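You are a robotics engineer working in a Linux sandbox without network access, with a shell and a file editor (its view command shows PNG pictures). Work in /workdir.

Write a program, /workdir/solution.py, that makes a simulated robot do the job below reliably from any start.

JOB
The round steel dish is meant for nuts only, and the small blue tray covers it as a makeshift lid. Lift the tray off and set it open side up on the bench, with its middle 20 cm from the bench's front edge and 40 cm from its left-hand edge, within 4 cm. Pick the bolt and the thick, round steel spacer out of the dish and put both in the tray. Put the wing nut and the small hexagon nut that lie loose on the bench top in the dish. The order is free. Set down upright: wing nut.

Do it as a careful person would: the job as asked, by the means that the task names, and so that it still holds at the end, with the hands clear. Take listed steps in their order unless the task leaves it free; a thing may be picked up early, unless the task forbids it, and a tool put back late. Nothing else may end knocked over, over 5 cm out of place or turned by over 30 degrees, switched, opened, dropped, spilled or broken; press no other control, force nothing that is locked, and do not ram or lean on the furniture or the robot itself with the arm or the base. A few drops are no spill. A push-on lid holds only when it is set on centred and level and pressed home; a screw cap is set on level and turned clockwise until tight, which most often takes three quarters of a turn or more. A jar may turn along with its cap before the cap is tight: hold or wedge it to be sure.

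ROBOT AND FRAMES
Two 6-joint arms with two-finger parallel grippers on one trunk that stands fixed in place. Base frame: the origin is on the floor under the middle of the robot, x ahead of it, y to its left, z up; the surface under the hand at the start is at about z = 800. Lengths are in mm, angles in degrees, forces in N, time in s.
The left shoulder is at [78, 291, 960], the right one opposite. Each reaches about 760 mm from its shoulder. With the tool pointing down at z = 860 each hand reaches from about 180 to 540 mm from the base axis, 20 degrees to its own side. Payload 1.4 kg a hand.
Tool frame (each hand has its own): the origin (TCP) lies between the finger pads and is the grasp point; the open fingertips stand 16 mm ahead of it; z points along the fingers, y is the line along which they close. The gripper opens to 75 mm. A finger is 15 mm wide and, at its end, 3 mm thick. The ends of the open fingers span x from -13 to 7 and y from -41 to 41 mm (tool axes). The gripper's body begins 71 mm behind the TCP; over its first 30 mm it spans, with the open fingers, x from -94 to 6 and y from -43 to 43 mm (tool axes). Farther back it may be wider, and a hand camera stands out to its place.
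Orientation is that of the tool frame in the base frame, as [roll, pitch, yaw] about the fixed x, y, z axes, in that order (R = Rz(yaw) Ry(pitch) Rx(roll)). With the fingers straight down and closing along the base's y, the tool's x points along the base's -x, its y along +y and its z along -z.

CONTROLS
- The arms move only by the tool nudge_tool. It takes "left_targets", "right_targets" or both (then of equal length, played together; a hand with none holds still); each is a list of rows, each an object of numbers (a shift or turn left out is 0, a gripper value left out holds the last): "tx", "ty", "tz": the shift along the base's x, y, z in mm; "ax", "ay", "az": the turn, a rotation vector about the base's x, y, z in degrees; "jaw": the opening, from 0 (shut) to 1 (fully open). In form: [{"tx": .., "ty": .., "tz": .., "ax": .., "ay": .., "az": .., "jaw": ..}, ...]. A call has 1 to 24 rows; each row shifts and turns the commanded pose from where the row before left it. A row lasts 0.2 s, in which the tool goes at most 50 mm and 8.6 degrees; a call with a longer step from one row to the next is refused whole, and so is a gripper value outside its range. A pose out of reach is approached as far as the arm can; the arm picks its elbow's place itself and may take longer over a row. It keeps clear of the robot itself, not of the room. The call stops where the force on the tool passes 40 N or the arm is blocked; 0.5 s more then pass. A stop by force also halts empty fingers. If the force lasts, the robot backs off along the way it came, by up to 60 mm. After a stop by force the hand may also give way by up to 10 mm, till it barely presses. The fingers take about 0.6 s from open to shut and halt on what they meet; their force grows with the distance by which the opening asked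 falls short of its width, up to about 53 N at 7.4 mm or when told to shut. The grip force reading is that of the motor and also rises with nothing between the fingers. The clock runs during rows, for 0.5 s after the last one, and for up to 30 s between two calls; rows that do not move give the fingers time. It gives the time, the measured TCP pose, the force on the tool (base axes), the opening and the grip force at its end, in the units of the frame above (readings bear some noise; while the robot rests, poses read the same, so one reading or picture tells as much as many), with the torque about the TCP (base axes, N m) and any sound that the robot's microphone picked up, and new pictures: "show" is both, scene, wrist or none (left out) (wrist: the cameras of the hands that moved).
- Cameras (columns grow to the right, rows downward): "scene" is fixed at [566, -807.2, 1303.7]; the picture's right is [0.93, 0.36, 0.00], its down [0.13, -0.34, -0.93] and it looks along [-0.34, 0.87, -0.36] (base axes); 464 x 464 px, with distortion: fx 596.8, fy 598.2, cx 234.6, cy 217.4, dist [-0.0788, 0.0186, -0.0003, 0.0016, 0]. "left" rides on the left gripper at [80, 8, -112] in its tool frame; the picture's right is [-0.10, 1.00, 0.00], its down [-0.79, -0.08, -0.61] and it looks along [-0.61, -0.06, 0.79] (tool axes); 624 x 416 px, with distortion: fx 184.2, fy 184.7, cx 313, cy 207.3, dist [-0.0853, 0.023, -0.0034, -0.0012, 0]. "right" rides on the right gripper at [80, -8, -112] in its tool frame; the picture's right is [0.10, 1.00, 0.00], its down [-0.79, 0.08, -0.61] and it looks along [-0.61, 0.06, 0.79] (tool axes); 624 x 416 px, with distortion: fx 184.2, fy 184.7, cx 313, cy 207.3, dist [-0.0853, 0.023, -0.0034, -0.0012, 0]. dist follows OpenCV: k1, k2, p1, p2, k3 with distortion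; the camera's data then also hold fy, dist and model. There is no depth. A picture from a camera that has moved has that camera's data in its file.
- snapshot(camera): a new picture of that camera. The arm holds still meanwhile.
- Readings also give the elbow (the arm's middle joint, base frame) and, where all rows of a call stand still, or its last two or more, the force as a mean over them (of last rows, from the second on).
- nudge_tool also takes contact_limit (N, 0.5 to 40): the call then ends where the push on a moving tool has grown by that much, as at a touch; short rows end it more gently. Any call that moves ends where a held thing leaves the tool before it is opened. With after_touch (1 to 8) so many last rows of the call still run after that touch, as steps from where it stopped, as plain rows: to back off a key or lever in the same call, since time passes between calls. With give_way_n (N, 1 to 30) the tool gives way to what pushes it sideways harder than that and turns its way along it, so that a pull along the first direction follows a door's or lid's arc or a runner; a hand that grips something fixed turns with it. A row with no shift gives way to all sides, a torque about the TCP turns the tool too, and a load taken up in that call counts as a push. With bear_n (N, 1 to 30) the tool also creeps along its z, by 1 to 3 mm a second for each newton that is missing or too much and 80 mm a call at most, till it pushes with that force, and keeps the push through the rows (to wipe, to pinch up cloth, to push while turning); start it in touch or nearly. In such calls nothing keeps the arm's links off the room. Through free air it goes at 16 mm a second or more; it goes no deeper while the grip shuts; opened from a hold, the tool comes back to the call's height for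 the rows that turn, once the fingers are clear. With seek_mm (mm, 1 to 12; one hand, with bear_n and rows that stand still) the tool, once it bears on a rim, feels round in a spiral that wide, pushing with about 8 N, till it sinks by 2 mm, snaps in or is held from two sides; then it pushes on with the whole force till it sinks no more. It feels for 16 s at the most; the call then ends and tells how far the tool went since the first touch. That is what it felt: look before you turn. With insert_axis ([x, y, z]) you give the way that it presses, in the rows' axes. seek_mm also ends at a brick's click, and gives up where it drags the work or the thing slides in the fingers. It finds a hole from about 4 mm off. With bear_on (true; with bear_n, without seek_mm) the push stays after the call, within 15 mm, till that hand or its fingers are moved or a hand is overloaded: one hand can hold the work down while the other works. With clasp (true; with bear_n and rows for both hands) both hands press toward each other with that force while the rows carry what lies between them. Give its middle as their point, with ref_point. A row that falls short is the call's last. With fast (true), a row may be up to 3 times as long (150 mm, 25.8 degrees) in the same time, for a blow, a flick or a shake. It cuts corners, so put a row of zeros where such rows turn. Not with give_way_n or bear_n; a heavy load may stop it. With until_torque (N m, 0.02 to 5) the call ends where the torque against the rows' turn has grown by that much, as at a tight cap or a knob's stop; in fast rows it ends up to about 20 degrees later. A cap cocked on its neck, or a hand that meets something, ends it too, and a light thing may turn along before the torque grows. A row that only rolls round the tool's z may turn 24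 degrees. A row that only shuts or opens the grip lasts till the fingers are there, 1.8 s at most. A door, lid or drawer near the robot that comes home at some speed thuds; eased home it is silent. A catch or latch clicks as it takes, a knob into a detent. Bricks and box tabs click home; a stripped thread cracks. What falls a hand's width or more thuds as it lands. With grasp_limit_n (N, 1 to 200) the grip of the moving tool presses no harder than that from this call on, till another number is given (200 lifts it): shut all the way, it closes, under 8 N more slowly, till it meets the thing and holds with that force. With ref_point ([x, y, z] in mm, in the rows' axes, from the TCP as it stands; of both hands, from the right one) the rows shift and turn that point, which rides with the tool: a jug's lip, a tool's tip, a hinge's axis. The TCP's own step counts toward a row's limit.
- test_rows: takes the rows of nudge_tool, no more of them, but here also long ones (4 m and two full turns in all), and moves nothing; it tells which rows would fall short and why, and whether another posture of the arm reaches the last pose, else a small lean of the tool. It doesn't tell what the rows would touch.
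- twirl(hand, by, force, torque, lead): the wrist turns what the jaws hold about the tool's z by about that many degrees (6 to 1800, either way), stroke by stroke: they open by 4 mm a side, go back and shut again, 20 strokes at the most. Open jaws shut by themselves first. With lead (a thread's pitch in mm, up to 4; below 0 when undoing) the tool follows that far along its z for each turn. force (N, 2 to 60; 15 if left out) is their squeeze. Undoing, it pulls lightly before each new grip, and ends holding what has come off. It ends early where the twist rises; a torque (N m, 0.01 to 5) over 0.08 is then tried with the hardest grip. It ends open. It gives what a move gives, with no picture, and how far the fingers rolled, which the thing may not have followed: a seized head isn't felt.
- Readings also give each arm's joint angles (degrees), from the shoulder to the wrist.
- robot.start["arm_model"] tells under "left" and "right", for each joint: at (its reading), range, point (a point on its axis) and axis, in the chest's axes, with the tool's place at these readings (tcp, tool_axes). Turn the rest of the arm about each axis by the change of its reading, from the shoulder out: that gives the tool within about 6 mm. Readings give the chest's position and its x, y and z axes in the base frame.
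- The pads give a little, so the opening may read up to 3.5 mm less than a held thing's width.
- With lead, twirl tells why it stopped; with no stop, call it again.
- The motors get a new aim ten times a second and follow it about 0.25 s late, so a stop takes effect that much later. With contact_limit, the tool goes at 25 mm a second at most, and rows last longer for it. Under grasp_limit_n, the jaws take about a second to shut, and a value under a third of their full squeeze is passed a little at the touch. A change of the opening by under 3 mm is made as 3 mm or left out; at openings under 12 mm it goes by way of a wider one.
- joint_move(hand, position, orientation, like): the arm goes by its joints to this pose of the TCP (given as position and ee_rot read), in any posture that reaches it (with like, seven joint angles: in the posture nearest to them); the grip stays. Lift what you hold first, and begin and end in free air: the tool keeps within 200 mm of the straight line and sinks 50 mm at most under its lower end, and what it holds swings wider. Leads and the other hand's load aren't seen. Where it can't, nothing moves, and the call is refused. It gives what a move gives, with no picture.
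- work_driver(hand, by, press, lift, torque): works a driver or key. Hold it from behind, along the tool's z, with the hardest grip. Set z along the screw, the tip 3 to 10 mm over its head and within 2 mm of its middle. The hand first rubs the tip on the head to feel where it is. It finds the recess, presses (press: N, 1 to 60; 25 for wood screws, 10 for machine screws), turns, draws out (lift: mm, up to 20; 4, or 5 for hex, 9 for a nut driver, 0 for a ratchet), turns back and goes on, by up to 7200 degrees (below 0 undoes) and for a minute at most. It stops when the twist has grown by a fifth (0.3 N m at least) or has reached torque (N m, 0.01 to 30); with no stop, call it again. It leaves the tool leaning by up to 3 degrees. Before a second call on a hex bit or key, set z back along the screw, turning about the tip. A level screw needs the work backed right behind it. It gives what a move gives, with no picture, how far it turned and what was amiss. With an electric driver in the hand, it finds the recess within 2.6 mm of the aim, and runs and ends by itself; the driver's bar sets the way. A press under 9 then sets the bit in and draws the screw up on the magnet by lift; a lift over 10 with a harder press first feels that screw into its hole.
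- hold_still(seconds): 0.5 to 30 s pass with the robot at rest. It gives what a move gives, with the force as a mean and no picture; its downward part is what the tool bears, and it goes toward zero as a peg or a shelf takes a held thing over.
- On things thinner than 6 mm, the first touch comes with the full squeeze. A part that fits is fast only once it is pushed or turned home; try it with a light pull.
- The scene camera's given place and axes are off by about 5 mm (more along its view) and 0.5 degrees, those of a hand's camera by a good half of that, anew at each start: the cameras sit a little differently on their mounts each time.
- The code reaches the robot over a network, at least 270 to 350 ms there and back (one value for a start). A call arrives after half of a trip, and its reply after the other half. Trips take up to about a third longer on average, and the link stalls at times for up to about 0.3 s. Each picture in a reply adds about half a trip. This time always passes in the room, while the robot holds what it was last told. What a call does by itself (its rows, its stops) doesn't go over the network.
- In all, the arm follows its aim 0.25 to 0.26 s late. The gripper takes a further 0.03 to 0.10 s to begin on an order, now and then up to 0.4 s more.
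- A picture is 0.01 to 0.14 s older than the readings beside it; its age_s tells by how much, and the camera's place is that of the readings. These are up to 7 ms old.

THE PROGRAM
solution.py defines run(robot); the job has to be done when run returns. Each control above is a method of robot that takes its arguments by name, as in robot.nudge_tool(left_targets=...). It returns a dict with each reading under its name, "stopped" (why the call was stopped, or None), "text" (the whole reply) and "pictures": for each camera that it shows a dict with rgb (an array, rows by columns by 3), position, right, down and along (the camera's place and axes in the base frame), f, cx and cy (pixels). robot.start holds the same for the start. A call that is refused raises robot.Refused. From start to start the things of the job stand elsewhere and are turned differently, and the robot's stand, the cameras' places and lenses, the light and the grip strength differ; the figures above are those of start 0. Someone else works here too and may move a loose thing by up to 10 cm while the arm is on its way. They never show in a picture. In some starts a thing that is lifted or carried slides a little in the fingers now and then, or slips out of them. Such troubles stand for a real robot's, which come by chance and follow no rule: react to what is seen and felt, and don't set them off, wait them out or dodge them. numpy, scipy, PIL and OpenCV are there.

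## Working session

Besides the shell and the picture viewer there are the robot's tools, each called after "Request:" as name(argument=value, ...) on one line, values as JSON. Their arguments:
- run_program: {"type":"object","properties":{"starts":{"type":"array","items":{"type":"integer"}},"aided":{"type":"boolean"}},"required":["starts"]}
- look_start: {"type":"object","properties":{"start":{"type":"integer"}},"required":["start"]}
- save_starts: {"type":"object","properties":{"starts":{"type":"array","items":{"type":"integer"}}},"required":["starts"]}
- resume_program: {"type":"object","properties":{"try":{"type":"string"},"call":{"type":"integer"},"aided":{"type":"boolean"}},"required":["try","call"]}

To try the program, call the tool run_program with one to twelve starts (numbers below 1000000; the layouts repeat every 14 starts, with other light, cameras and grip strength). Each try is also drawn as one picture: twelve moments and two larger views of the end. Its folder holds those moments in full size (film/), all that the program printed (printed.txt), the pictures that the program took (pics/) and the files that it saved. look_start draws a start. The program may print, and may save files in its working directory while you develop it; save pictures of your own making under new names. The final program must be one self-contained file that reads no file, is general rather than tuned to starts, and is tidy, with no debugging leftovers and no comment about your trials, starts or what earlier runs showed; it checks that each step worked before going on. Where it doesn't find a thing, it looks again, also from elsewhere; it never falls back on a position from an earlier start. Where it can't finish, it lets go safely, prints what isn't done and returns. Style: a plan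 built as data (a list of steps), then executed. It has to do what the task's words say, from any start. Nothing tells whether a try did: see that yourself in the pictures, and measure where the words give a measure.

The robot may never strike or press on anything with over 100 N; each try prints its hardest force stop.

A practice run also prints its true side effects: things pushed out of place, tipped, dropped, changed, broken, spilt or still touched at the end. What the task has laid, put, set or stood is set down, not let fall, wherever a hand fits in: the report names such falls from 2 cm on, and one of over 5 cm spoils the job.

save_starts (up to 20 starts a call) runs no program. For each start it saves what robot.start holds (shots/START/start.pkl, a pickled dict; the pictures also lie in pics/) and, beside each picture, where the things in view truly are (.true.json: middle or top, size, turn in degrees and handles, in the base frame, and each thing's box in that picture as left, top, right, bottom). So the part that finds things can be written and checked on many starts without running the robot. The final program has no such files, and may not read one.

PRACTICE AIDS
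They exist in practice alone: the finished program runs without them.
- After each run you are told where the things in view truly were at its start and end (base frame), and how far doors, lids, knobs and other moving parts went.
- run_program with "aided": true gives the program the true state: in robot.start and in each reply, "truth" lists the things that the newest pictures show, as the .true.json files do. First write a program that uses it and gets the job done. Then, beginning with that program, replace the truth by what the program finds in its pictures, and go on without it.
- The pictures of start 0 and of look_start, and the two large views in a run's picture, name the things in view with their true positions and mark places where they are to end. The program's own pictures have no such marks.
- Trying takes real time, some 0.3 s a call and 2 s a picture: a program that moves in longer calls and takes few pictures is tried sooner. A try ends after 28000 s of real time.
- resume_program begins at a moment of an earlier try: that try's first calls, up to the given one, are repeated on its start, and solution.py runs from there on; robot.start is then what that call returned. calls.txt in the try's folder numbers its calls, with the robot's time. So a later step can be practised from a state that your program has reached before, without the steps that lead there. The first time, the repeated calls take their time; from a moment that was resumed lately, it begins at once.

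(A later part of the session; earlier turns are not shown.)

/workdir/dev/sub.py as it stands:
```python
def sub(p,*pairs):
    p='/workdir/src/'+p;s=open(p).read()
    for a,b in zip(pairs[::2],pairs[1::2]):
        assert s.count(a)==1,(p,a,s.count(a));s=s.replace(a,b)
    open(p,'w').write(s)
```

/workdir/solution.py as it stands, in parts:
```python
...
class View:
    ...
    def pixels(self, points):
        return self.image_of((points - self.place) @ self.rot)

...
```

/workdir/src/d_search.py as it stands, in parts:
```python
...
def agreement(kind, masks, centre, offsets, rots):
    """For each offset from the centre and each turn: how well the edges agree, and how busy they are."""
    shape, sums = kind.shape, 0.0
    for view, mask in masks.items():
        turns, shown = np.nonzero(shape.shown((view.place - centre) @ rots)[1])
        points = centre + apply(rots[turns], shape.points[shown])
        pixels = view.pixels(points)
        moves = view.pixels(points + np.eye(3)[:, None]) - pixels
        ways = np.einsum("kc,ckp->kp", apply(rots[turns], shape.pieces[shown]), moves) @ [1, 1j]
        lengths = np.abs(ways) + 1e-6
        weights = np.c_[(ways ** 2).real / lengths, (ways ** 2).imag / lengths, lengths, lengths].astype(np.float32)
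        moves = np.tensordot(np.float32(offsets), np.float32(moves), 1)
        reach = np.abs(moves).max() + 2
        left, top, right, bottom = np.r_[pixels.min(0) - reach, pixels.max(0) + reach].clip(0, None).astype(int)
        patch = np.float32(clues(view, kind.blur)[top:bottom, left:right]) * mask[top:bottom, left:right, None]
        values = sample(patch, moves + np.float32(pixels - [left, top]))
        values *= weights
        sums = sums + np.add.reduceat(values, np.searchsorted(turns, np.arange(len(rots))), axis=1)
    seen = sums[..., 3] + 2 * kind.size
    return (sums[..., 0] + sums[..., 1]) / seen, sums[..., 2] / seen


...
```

```bash
cd /workdir && cat src/f_motion.py src/g_plan.py
```

```text
# ---------------------------------------------------------------- motion


def lowest(rot, tcp, points):
    """The height of the lowest of these points of the tool frame."""
    return tcp[..., 2] + (rot[..., 2, :] @ points.T).min(-1)


class Arm:
    """Moves one hand to true poses, leading its soft joints by as much as they trail."""

    LAG = np.array([0.2, 0.6, 0.35, 0.25, 0.3, 0.3])  # each joint's trail through friction
    ROW_KEYS = ("tx", "ty", "tz", "ax", "ay", "az")

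    def __init__(self, robot, hand):
        self.robot, self.hand, self.chain = robot, hand, Chain(robot.start, hand)
        self.read(robot.start)
        self.aim = self.q

    def read(self, reply):
        self.reply, self.q, self.gap = reply, self.chain.joints(reply), reply[self.hand + "_finger_gap"]

    def pose(self):
        return self.chain.true(self.q)

    def stance(self, reach, inward, z, yaw, lean):
        """Joint angles for a pose given about the arm's base, mirrored for the two arms."""
        side = SIDE[self.hand]
        tcp = self.chain.points[0] * [1, 1, 0] + reach * spin(-side * inward)[:, 0] + z * UP
        return self.chain.backward(attitude(side * (yaw - inward), lean), tcp)

    def call(self, rows, **options):
        try:
            self.read(self.robot.nudge_tool(**{self.hand + "_targets": rows}, **options))
        except self.robot.Refused as refusal:
            self.aim = self.q
            raise Trouble(str(refusal)) from refusal
        if self.reply["stopped"]:
            self.aim = self.q
            raise Trouble(self.reply["stopped"])

    def rows(self, aim, pace):
        """Rows from the command to the aim. They are short where a stretched arm would fall behind."""
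        for count in itertools.count(1):
            line = np.linspace(self.aim, aim, count + 1)
            rot, tcp = self.chain.forward(line)[:2]
            shifts, turns = np.diff(tcp, axis=0), turn_vector(rot[1:] @ rot[:-1].swapaxes(1, 2))
            drifts = np.diff(self.chain.backward(*self.chain.true(line)) - line, axis=0)
            if count > 40 or all(np.linalg.norm(changes, axis=1).max() <= most for changes, most
                                 in ((shifts, pace), (turns, min(8, 1 + pace / 4)), (drifts, 1))):
                return [dict(zip(self.ROW_KEYS, row)) for row in np.c_[shifts, turns].tolist()]

    def drive(self, aims, pace, gap=None):
        """Take the command through these joint angles."""
        rows = []
        for aim in aims:
            rows += self.rows(aim, pace)
            self.aim = aim
        if gap is not None:
            rows[0]["jaw"] = gap / FULL_GAP
        for first in range(0, len(rows), 24):
            self.call(rows[first:first + 24])

    def go(self, path, pace=30, gap=None, free=True):
        """Pass through these joint readings. In free air, what the arm misses shows where its command is."""
        leads = np.clip(np.diff([self.q] + list(path), axis=0) / 0.15, -1, 1) * self.LAG
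        self.drive(np.array(path) + leads, pace, gap)
        if free:
            excess = self.aim - self.q - leads[-1]
            self.aim = self.aim - excess * (0.8 if np.abs(excess).max() > 2.5 else 0.25)

    def settle(self, q, within=1.2):
        """Correct what is left of the way to these joint readings."""
        for _ in range(3):
            if np.linalg.norm(self.chain.forward(q)[1] - self.chain.forward(self.q)[1]) < within:
                break
            miss, trail = q - self.q, self.aim - self.q
            way = np.clip(miss / 0.15, -1, 1)
            self.drive([q + way * np.where(trail * way > 0.7 * self.LAG, np.abs(trail), 0.8 * self.LAG)], 3)

    def raised(self, q, points, height):
        """Joint readings with the points at this height or above, leaning outward if need be."""
        rot, tcp = self.chain.true(q)
        tip, axis = tcp + TIP * rot[:, 2], unit(np.cross(tcp - self.chain.points[0], UP))
        rot = turn(np.outer(np.arange(0.0, 40, 3), axis)) @ rot
        tcp = tip - TIP * rot[..., 2]
        tcp[:, 2] += (height - lowest(rot, tcp, points)).clip(0)
        options, margins = self.chain.inverse(rot, tcp)
        return options[margins.clip(None, -1).argmax()]

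    def travel(self, q, points, height, **options):
        """Rise till the points are at this height, cross over and come down to these joint readings."""
        ends = self.raised(self.q, points, height), self.raised(q, points, height)
        rot, tcp = self.chain.true(np.linspace(*ends, 2 + int(np.abs(ends[1] - ends[0]).max() / 15)))
        tcp[:, 2] += (height - lowest(rot, tcp, points)).clip(0)
        self.go([*self.chain.inverse(rot, tcp)[0], q], **options)

    def rest(self):
        self.call([{"tx": 0.0}] * 2)

    def grip(self, gap):
        self.call([{"jaw": gap / FULL_GAP}])

    def look(self):
        pictures = self.robot.snapshot(camera=self.hand)["pictures"]
        return View({**self.reply, "pictures": pictures}, self.chain)


# ---------------------------------------------------------------- planning

LEANS = np.arange(0.0, 36, 5)
CARRY_Z = 854.0  # what is carried clears the dish's rim at this height
CROSS_Z = 876.0  # the empty hand clears everything on the bench at this height
PAD = np.array([0.0, 0.0, 12.0])  # the part of the fingers that takes things


def hand_points(gap):
    """Points on the fingers, the gripper's body and its camera, in the tool frame."""
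    z = np.r_[TIP, 13, 9, 4, -2, -10, -19, -28, -40, -55]
    front, thickness = (np.interp(-z, -FINGER[:, 0], FINGER[:, k]) for k in (1, 2))
    fingers = [np.c_[FINGER_BACK + part * (front - FINGER_BACK), side * (gap / 2 + (1 - part) * thickness), z]
               for side in (-1, 1) for part in (0, 0.5, 1)]
    body, camera = grid([-94, -45, 6], [-43, 0, 43], [-71]), grid([58, 102], [-28, 28], [-92, -132])
    return np.concatenate(fingers + [body, camera])


class Room:
    """Tells how far points are, sideways, from whatever stands as high as they are."""

    CORNER, CELL, SIZE = np.array([0, -640, BENCH_Z]), np.array([2, 2, 4]), np.array([440, 640, 24])

    def __init__(self, tops, calibration):
        floor = grid(*(self.CORNER[k] + self.CELL[k] * np.arange(self.SIZE[k]) for k in (0, 1)), [BENCH_Z])
        depth, inward = calibration.bench_coordinates(floor).T
        unsurveyed = (depth > 470) | ((depth > 380) & (inward < -50))
        heights = np.select([unsurveyed, floor[:, 0] < STAND[0]], [np.inf, STAND[1]]).reshape(self.SIZE[:2])
        np.maximum.at(heights, self.cells(tops)[:2], tops[:, 2] + 2)
        levels = self.CORNER[2] + self.CELL[2] * np.arange(self.SIZE[2])
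        self.free = np.stack([np.float16(cv2.distanceTransform(np.uint8(heights < z), cv2.DIST_L2, 5)) for z in levels], -1)

    def cells(self, points):
        return tuple(np.moveaxis(((points - self.CORNER) / self.CELL).round().astype(int).clip(0, self.SIZE - 1), -1, 0))

    def strain(self, chain, rot, tcp, points, rise, wanted=9.0):
        """What these poses cost, for crowding the points of the hand and for nearing the joints' ends."""
        margin = np.minimum(chain.inverse(rot, tcp)[1], chain.inverse(rot, tcp + rise[..., None] * UP)[1])
        cost, ok = np.full(len(tcp), np.inf), margin > 0
        clearance = self.CELL[0] * self.free[self.cells(tcp[ok, None] + points @ rot[ok].swapaxes(1, 2))].min(1) - 1
        cost[ok] = np.where(clearance < 1, np.inf, 1.5 * (6 - margin[ok]).clip(0) + 80 * (1 - clearance / wanted).clip(0) ** 2)
        return cost


@dataclass
class Grasp:
    """A pose of a hand at a thing."""

    arm: Arm
    thing: Thing
    grip: Grip
    gap: float
    rot: np.ndarray
    tcp: np.ndarray
    cost: float

    def q(self, rise=0.0):
        return self.arm.chain.inverse(self.rot, self.tcp + rise * UP)[0]

    def is_below(self, rot, tcp):
        """Whether a hand in this pose hovers over the grasp."""
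        return np.linalg.norm((tcp - self.tcp)[:2]) < 12 and np.linalg.norm(turn_vector(rot @ self.rot.T)) < 17

    def is_holding(self):
        return max(0.6, self.grip.width - 5) < self.arm.gap < self.grip.width + 4

    def load(self):
        """Points on the thing, in the tool frame."""
        points = self.thing.world(self.thing.kind.shape.points)
        return (points[::1 + len(points) // 80] - self.tcp) @ self.rot


def grasps(arms, thing, room):
    """All ways to take a thing and lift it, the best first."""
    found = []
    for arm, grip, (spare, penalty) in itertools.product(arms, thing.kind.grips, ((20, 0), (13, 6), (7, 25))):
        heading, lean, roll = grid(grip.headings, LEANS, thing.kind.rolls).T
        rot, gap, at = attitude(thing.yaw + heading, lean, roll), grip.width + spare, thing.world(grip.at)
        points = hand_points(gap)
        tcp = at - rot @ PAD
        tcp[:, 2] += at[2] - lowest(rot, tcp, points)
        rise = np.full(len(tcp), max(CARRY_Z - thing.place[2], 22))
        cost = room.strain(arm.chain, rot, tcp, points, rise) + grip.cost + penalty + 0.7 * lean + 2 * np.abs(roll)
        cost += 0.04 * np.abs(arm.chain.inverse(rot, tcp)[0] - arm.q).sum(1)
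        found += [Grasp(arm, thing, grip, gap, rot[k], tcp[k], cost[k]) for k in np.flatnonzero(np.isfinite(cost))]
    return sorted(found, key=lambda grasp: grasp.cost)


def best_drop(grasp, spots, costs, room, near=None):
    """The grasp, turned and shifted so as to set its thing down on the best of the spots."""
    index, angle = grid(np.arange(len(spots)), steps(170, 10)).T
    index, thing = index.astype(int), grasp.thing
    rot, tcp = spin(angle) @ grasp.rot, spots[index] + spin(angle) @ (grasp.tcp - thing.place)
    gap = grasp.grip.width + 11
    points = np.r_[hand_points(gap), grasp.load()]
    wanted = 9.0 if thing.kind.walls is None else 20.0
    cost = room.strain(grasp.arm.chain, rot, tcp, points, CARRY_Z - spots[index, 2], wanted) + costs[index] + 0.06 * np.abs(angle)
    if near is not None:
        cost += np.linalg.norm(tcp - near.tcp, axis=1).clip(0, 30) / 3 + np.linalg.norm(rot - near.rot, axis=(1, 2)) * 10
    k = cost.argmin()
    return Grasp(grasp.arm, Thing(thing.kind, spots[index[k]], thing.yaw + angle[k]), grasp.grip, gap, rot[k], tcp[k], cost[k])


def best_transfer(arms, thing, spots, costs, room):
    """The grasp and the drop that cost least together, or None."""
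    best, least, tried = None, np.inf, set()
    for grasp in grasps(arms, thing, room):
        if grasp.cost > least - 3:
            break
        key = (grasp.arm.hand, grasp.grip, thing.kind.period and tuple(grasp.rot[:2, 1].round(2)), tuple(grasp.rot[2].round(2)))
        if key not in tried:
            tried.add(key)
            drop = best_drop(grasp, spots, costs, room)
            if grasp.cost + drop.cost < least:
                best, least = (grasp, drop), grasp.cost + drop.cost
    return best


def vantage(arm, point, room, swing=0.0):
    """Joint readings from which the hand's camera sees the point well, and their cost."""
    heading = bearing(point - arm.chain.points[0]) + swing
    aside, lean, off_axis, distance = grid(steps(45, 15), LEANS, np.arange(5, 46, 5), np.arange(170, 380, 20)).T
    rot = attitude(heading + aside, lean)
    sight = attitude(heading + aside, lean + off_axis)[..., 2]
    tcp = point - distance[:, None] * sight - rot @ CAMERA
    points = hand_points(FULL_GAP)
    cost = room.strain(arm.chain, rot, tcp, points, np.zeros(len(tcp)))
    cost += distance / 4 + (lean + off_axis) / 2 + (off_axis - 15).clip(0) + np.abs(aside) / 2
    cost[lowest(rot, tcp, points) < CROSS_Z] = np.inf
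    k = cost.argmin()
    return arm.chain.inverse(rot[k], tcp[k])[0], cost[k]
```

```bash
cd /workdir && cat src/h_job.py; cat dev/build.sh dev/recorder.py
```

```text
# ---------------------------------------------------------------- the job


@dataclass(frozen=True)
class Step:
    """Take a thing and set it down in a container, or on the bench at a mark."""

    thing: str
    out_of: str = None
    into: str = None
    mark: tuple = None  # from the bench's front edge and from its left-hand edge
    needs: "Step" = None

    def __str__(self):
        return f"the {self.thing} into the {self.into}" if self.into else f"the {self.thing} onto the bench"


UNCOVER = Step("tray", mark=(200, 400))
PLAN = [
    UNCOVER,
    Step("bolt", out_of="dish", into="tray", needs=UNCOVER),
    Step("spacer", out_of="dish", into="tray", needs=UNCOVER),
    Step("hexagon nut", into="dish", needs=UNCOVER),
    Step("wing nut", into="dish", needs=UNCOVER),
]

# Stances: reach, degrees inward, height, the camera's turn outward and the lean.
PARK = (270, -25, 990, 0, 0)
SURVEYS = [
    [(280, 20, 990, 20, 0), (260, 30, 970, 30, 0), (380, 25, 930, -70, 0),
     (380, 25, 930, 60, 0), (490, 20, 930, 0, 25), (260, 25, 930, 25, 0)],
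    [(260, 0, 990, 40, 0), (340, 10, 960, -40, 0), (420, 0, 950, 50, 10), (300, 15, 950, 0, 0)],
]
HOVER = 28.0  # the last look at a thing is taken from this far above the grasp
PRESS = 5.0  # the soft arm is sent this far beyond a surface, to be sure of reaching it
SURE, LIKELY = 0.72, 0.55  # the scores needed to find a thing anew, and where it is expected
ATTEMPTS = 4


class Job:
    def __init__(self, robot):
        self.arms = [Arm(robot, hand) for hand in HANDS]
        self.arm = None  # the one over the bench
        self.held = None  # the grasp by which it holds a thing
        self.calibration = Calibration([arm.chain for arm in self.arms])
        self.things, self.clutter = {}, np.zeros((0, 3))

    # ------------------------------------------------------------ moving and looking

    def room(self, without=None):
        solids = [thing.solid() for name, thing in self.things.items() if name != without]
        return Room(np.concatenate([self.clutter] + solids), self.calibration)

    def park(self):
        if self.arm:
            self.arm.travel(self.arm.stance(*PARK), hand_points(FULL_GAP), CROSS_Z + 20, gap=FULL_GAP)
        self.arm = None

    def bring(self, arm, q, gap):
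        """Bring an empty hand to these joint readings, with the other one out of the way."""
        if arm is not self.arm:
            self.park()
        self.arm = arm
        arm.travel(q, hand_points(FULL_GAP), CROSS_Z, gap=gap)

    def landmarks(self):
        """The tray serves as a measure once it has been seen to stand level."""
        return [thing for thing in self.things.values() if thing.kind is TRAY and thing.score > LIKELY]

    def look(self):
        view = self.arm.look()
        self.calibration.add(view)
        self.calibration.refine([view], self.landmarks(), 6, (5, 4))
        self.calibration.refine([view], self.landmarks(), 3, (3, 2))
        return view

    def inspect(self, point, swings=(-30, 30)):
        """Pictures of a place from several sides."""
        room, views = self.room(), []
        for swing in swings:
            options = [(*vantage(arm, point, room, swing), arm) for arm in self.arms]
            q, cost, arm = min(options, key=lambda option: option[1] - 25 * (option[2] is self.arm))
            if np.isfinite(cost):
                self.bring(arm, q, FULL_GAP)
                views.append(self.look())
        return views

    def survey(self):
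        """Look over the bench with both hands, and learn the arms' errors from the pictures."""
        calibration, views = self.calibration, self.calibration.views
        for arm in self.arms:
            arm.go([arm.stance(*PARK)], gap=FULL_GAP)
        for stances, least in zip(SURVEYS, (SURE, 0.4)):
            for self.arm in self.arms:
                for stance in stances:
                    self.arm.go([self.arm.stance(*stance)], pace=25)
                    self.arm.rest()
                    calibration.add(self.arm.look())
                self.arm.go([self.arm.stance(*stances[0]), self.arm.stance(*PARK)])
            self.arm = None
            if calibration.begin() and self.spot("tray", views, calibration.bench_point(235, 300), 450, least):
                break
        else:
            raise Trouble("the bench's corner and the tray are not both in sight")
        for reach, tolerances in ((10, (20, 10, 5, 5)), (5, (4, 2, 2)), (3, (4, 2, 2))):
            calibration.refine(views, self.landmarks(), reach, tolerances)
        if self.things["tray"].place[2] > BENCH_Z + 20:
            self.things["dish"] = Thing(DISH, self.things["tray"].place * [1, 1, 0] + BENCH_Z * UP, 0.0)
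        for name in ("dish", "wing nut", "hexagon nut"):
            if name not in self.things:
                self.spot(name, views, calibration.bench_point(235, 300), 450)
        floor = calibration.bench_point(*np.meshgrid(np.arange(6.0, 480, 3), np.arange(6.0, 700, 3)))
        self.clutter = find_clutter(views, floor, self.containers())

    # ------------------------------------------------------------ finding things

    def containers(self, without=None):
        return [self.things[name] for name in CONTAINERS if name in self.things and name != without]

    def is_open_bench(self, points, without=None):
        depth, inward = self.calibration.bench_coordinates(points).T
        free = (depth > 0) & (depth < 470) & (inward > 0) & (inward < 750)
        for container in self.containers(without):
            free &= ~container.covers(points) | (container.place[2] > BENCH_Z + 20) | (without == "tray")
        if len(self.clutter):
            free &= KDTree(self.clutter[:, :2]).query(points[:, :2])[0] > 4
        return free

    def supports(self, name, views):
        """Whatever the thing may stand on."""
        containers, on_bench = self.containers(name), functools.partial(self.is_open_bench, without=name)
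        yield Support(BENCH_Z, on_bench, views, hidden_by=containers)
        if name == "tray":
            yield Support(BENCH_Z + DISH.shape.height, on_bench, views)
        for container in containers if name in PARTS else ():
            above = [other for other in containers if other.place[2] > container.place[2]]
            yield Support(container.place[2] + container.kind.floor, container.covers, views, container.rim(), above)

    def spot(self, name, views, near, radius, least=SURE, level=None):
        """Search the pictures for a thing about a place, and tell whether it was found."""
        supports = [support for support in self.supports(name, views) if level is None or abs(support.z - level) < 1]
        found = [(thing, support) for support in supports for kind in KINDS[name]
                 for thing in support.search(kind, near, radius) if thing.score > least]
        rivals = [kinds[0] for other, kinds in PARTS.items() if other != name and name in PARTS]
        for thing, support in sorted(found, key=lambda pair: -pair[0].score):
            if not support.has_rival(thing, rivals):
                if not any(known.kind is thing.kind and np.linalg.norm(known.place - thing.place) < 3
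                           for known in self.landmarks()):
                    self.things[name] = thing
                return True
        return False

    def confirm(self, name, views):
        """Whether the pictures show the thing about where it is thought to be."""
        thing = self.things.get(name)
        return thing is not None and self.spot(name, views, thing.place, 18, LIKELY, thing.place[2])

    def seek(self, name, *likely):
        """Look for a thing at likely places, in the dish and the tray, and then all over the bench."""
        places = [*likely] + [container.place for container in self.containers(name)]
        places += list(self.calibration.bench_point(*grid((100, 270), (100, 300, 500)).T))
        self.things.pop(name, None)
        for count, place in enumerate(places):
            views = self.inspect(place, (-30, 30) if count != 1 else (-50, 0, 50))
            if views and self.spot(name, views, place, 170):
                return
        raise Trouble(f"the {name} is not in sight")

    def locate(self, name, views, near):
        """Find a thing in these pictures of a place, or else go and seek it. Tells whether it had stayed put."""
        if views and self.confirm(name, views):
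            return True
        if not (views and self.spot(name, views, near, 130)):
            self.seek(name, near)
        return False

    def look_into(self, container, names):
        if container not in self.things:
            self.seek(container)
        views = self.inspect(self.things[container].place)
        for name in (container, *names):
            self.locate(name, views, self.things[container].place)

    # ------------------------------------------------------------ picking and placing

    def target(self, step):
        return self.things[step.into].place if step.into else self.calibration.bench_point(*step.mark)

    def spots(self, step):
        """Where the thing may be set down, and what each spot costs."""
        if step.into:
            container = self.things[step.into]
            offsets = container.kind.spots
            leaves_room = 0.3 * np.abs(np.linalg.norm(offsets, axis=1) - 24)
            return container.world(offsets + container.kind.floor * UP), leaves_room
        offsets = disc(18, 6)
        return self.target(step) + offsets, 0.8 * np.linalg.norm(offsets, axis=1)

    def is_done(self, step):
        thing = self.things.get(step.thing)
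        if thing is None or thing.kind is not KINDS[step.thing][0]:
            return False
        if step.into:
            return step.into in self.things and self.things[step.into].holds(thing)
        return np.linalg.norm(thing.place - self.target(step)) < 30

    def check_hold(self):
        if not self.held.is_holding():
            raise Trouble("the fingers do not hold it")

    def pick(self, step):
        """Hover over the thing till a look from there confirms it, then take it."""
        name, hovering = step.thing, False
        for _ in range(6):
            transfer = best_transfer(self.arms, self.things[name], *self.spots(step), self.room(without=name))
            if transfer is None:
                raise Trouble("there is no clear way")
            grasp = transfer[0]
            if hovering and grasp.arm is self.arm and grasp.is_below(*self.arm.pose()):
                break
            self.bring(grasp.arm, grasp.q(HOVER), grasp.gap)
            hovering = self.locate(name, [self.look()], grasp.thing.place)
        else:
            raise Trouble("it does not stay where it is seen")
        arm = self.arm
        arm.go([grasp.q(HOVER - 5)], pace=8, gap=grasp.gap)
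        arm.settle(grasp.q(HOVER - 5))
        arm.go([grasp.q(3)], pace=5, free=False)
        arm.go([grasp.q(-PRESS if name in PARTS else 0)], pace=3, free=False)
        arm.grip(0)
        self.held = grasp
        self.check_hold()
        del self.things[name]
        arm.go([grasp.q(20)], pace=5)
        self.check_hold()

    def carry(self, drop):
        points = np.r_[hand_points(self.held.gap), self.held.load()]
        self.arm.travel(drop.q(max(20, CARRY_Z - drop.thing.place[2])), points, CARRY_Z, pace=20)
        self.check_hold()

    def set_down(self, drop):
        arm = self.arm
        arm.go([drop.q(20)], pace=10)
        arm.settle(drop.q(20), within=2)
        arm.go([drop.q(-3)], pace=4, free=False)
        self.check_hold()
        arm.grip(drop.gap)
        self.held = None
        arm.go([drop.q(HOVER + 10)], pace=8)

    def place(self, step):
        """Carry the held thing over its spot, look once more, set it down and see that it is there."""
        drop = None
        for _ in range(3):
            new = best_drop(self.held, *self.spots(step), self.room(), drop)
            if not np.isfinite(new.cost):
                raise Trouble("there is no room for it")
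            settled, drop = drop is not None and np.linalg.norm(new.tcp - drop.tcp) < 12, new
            if settled:
                break
            self.carry(drop)
            if step.into:
                views = [self.look()]
                if not self.confirm(step.into, views):
                    self.spot(step.into, views, self.target(step), 130)
        self.set_down(drop)
        self.things[step.thing] = drop.thing
        self.locate(step.thing, [self.look()], drop.thing.place)

    def let_go(self):
        """Put a held thing back where it was taken, open the fingers a little and lift them clear."""
        if self.held and self.held.is_holding():
            with contextlib.suppress(Trouble):
                if not self.held.is_below(*self.arm.pose()):
                    self.carry(self.held)
                self.set_down(self.held)
        self.held = None
        if self.arm:
            self.arm.grip(min(FULL_GAP, self.arm.gap + 12))
            self.arm.go([self.arm.raised(self.arm.q, hand_points(self.arm.gap), CARRY_Z + 10)], pace=8)

    def carry_out(self, step, plan):
        if step.out_of and step.thing not in self.things:
            self.look_into(step.out_of, [other.thing for other in plan
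                                         if other.out_of == step.out_of and other.thing not in self.things])
        for _ in range(ATTEMPTS):
            for name in filter(None, (step.into, step.thing)):
                if name not in self.things:
                    self.seek(name)
            if self.is_done(step):
                return
            taken_from = self.things[step.thing].place
            try:
                self.pick(step)
                self.place(step)
            except Trouble as trouble:
                print(f"Moving {step}: {trouble}")
                below = self.arm.pose()[1] * [1, 1, 0] + BENCH_Z * UP if self.arm else taken_from
                self.let_go()
                self.seek(step.thing, below, taken_from)

    def work(self, plan):
        """Do the steps, then look at everything again; repeat for what does not hold."""
        self.survey()
        for _ in range(3):
            for step in plan:
                if step.needs is None or self.is_done(step.needs):
                    try:
                        self.carry_out(step, plan)
                    except Trouble as trouble:
                        print(f"Moving {step}: {trouble}")
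                        self.let_go()
            for container in ("tray", "dish"):
                self.look_into(container, [step.thing for step in plan if step.into == container and self.is_done(step)])
            if all(map(self.is_done, plan)):
                break


def run(robot):
    job = Job(robot)
    for action in (functools.partial(job.work, PLAN), job.let_go, job.park):
        try:
            action()
        except Trouble as trouble:
            print(f"Stopped: {trouble}")
    undone = [str(step) for step in PLAN if not job.is_done(step)]
    print("Not done: " + "; ".join(undone) if undone else "All done.")
#!/bin/bash
# usage: build.sh files...  (appends recorder)
cd /workdir; cat "$@" dev/recorder.py > solution.py; python3 -m py_compile solution.py


# ---- development recorder
import pickle, time, traceback
LOG = []
TRUE_NAME={'tray':'fuse tray','dish':'steel parts dish','bolt':'bolt','spacer':'steel spacer','hexagon nut':'nut','wing nut':'wing nut'}
TRUTH = {}
class Recorder:
    def __init__(s, robot):
        s._r = robot; s.start = robot.start; s.Refused = robot.Refused
        LOG.append(('start', {}, robot.start)); s._keep(robot.start)
    def _keep(s, r):
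        for t in r.get('truth', []) or []:
            TRUTH[(t['name'], 'centre' in t)] = t
    def __getattr__(s, name):
        f = getattr(s._r, name)
        def g(**kw):
            r = f(**kw); LOG.append((name, kw, r)); s._keep(r); return r
        return g
def note(*a):
    LOG.append(('note', {}, a))
_spot = Job.spot
def spot(s, name, views, near, radius, least=SURE, level=None):
    t0 = time.process_time(); ok = _spot(s, name, views, near, radius, least, level); t = s.things.get(name)
    txt = f'spot {name} n{len(views)} r{radius} ' + (f'{t.score:.2f} k{KINDS[name].index(t.kind)} {t.place.round()} {t.yaw:.0f}' if ok else f'NOT near {np.round(near)}')
    if ok and (TRUE_NAME[name], True) in TRUTH and ('workbench top', False) in TRUTH:
        T = TRUTH[TRUE_NAME[name], True]; top = TRUTH['workbench top', False]['top']
        p = s.calibration.bench.world(np.r_[T['centre'][:2], T['foot_top_z'][0]] - [top[0] - 260, top[1] + 300, 800])
        txt += f" err {(t.place - p).round(1)} {wrap(t.yaw - T['yaw'] - s.calibration.bench.yaw, min(180, t.kind.period)) if t.kind.period else 0:.0f} tilt {T['tilt']}"
    note(txt + f' {time.process_time() - t0:.1f}s'); return ok
Job.spot = spot
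_pick = Job.pick
def pick(s, step):
    try: _pick(s, step)
    finally:
        g = s.held
        if g: note('pick', step.thing, g.arm.hand, Rotation.from_matrix(g.rot @ np.diag([-1, 1, -1.])).as_euler('ZYX', degrees=True).round(), g.grip.at, 'open', g.gap, 'gap', s.arm.gap, 'cost %.0f' % g.cost)
Job.pick = pick
_run = run
def run(robot):
    np.set_printoptions(linewidth=200, suppress=True, precision=2)
    try:
        _run(Recorder(robot))
    except Exception:
        traceback.print_exc()
    finally:
        pickle.dump(LOG, open('log.pkl', 'wb'))
```

```bash
cd /workdir/dev && cat sub.py && python3 - <<'E'
from sub import sub
sub('d_search.py', """        left, top, right, bottom = np.r_[pixels.min(0) - reach, pixels.max(0) + reach].clip(0, None).astype(int)
""", """        (left, top), (right, bottom) = np.int32(np.clip([pixels.min(0) - reach, pixels.max(0) + reach], 0,
                                                        np.flip(mask.shape) - 1) + [[0], [1]])
""")
E
cd /workdir && dev/build.sh src/*.py && wc -l solution.py
```

```text
def sub(p,*pairs):
    p='/workdir/src/'+p;s=open(p).read()
    for a,b in zip(pairs[::2],pairs[1::2]):
        assert s.count(a)==1,(p,a,s.count(a));s=s.replace(a,b)
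    open(p,'w').write(s)
1444 solution.py
```

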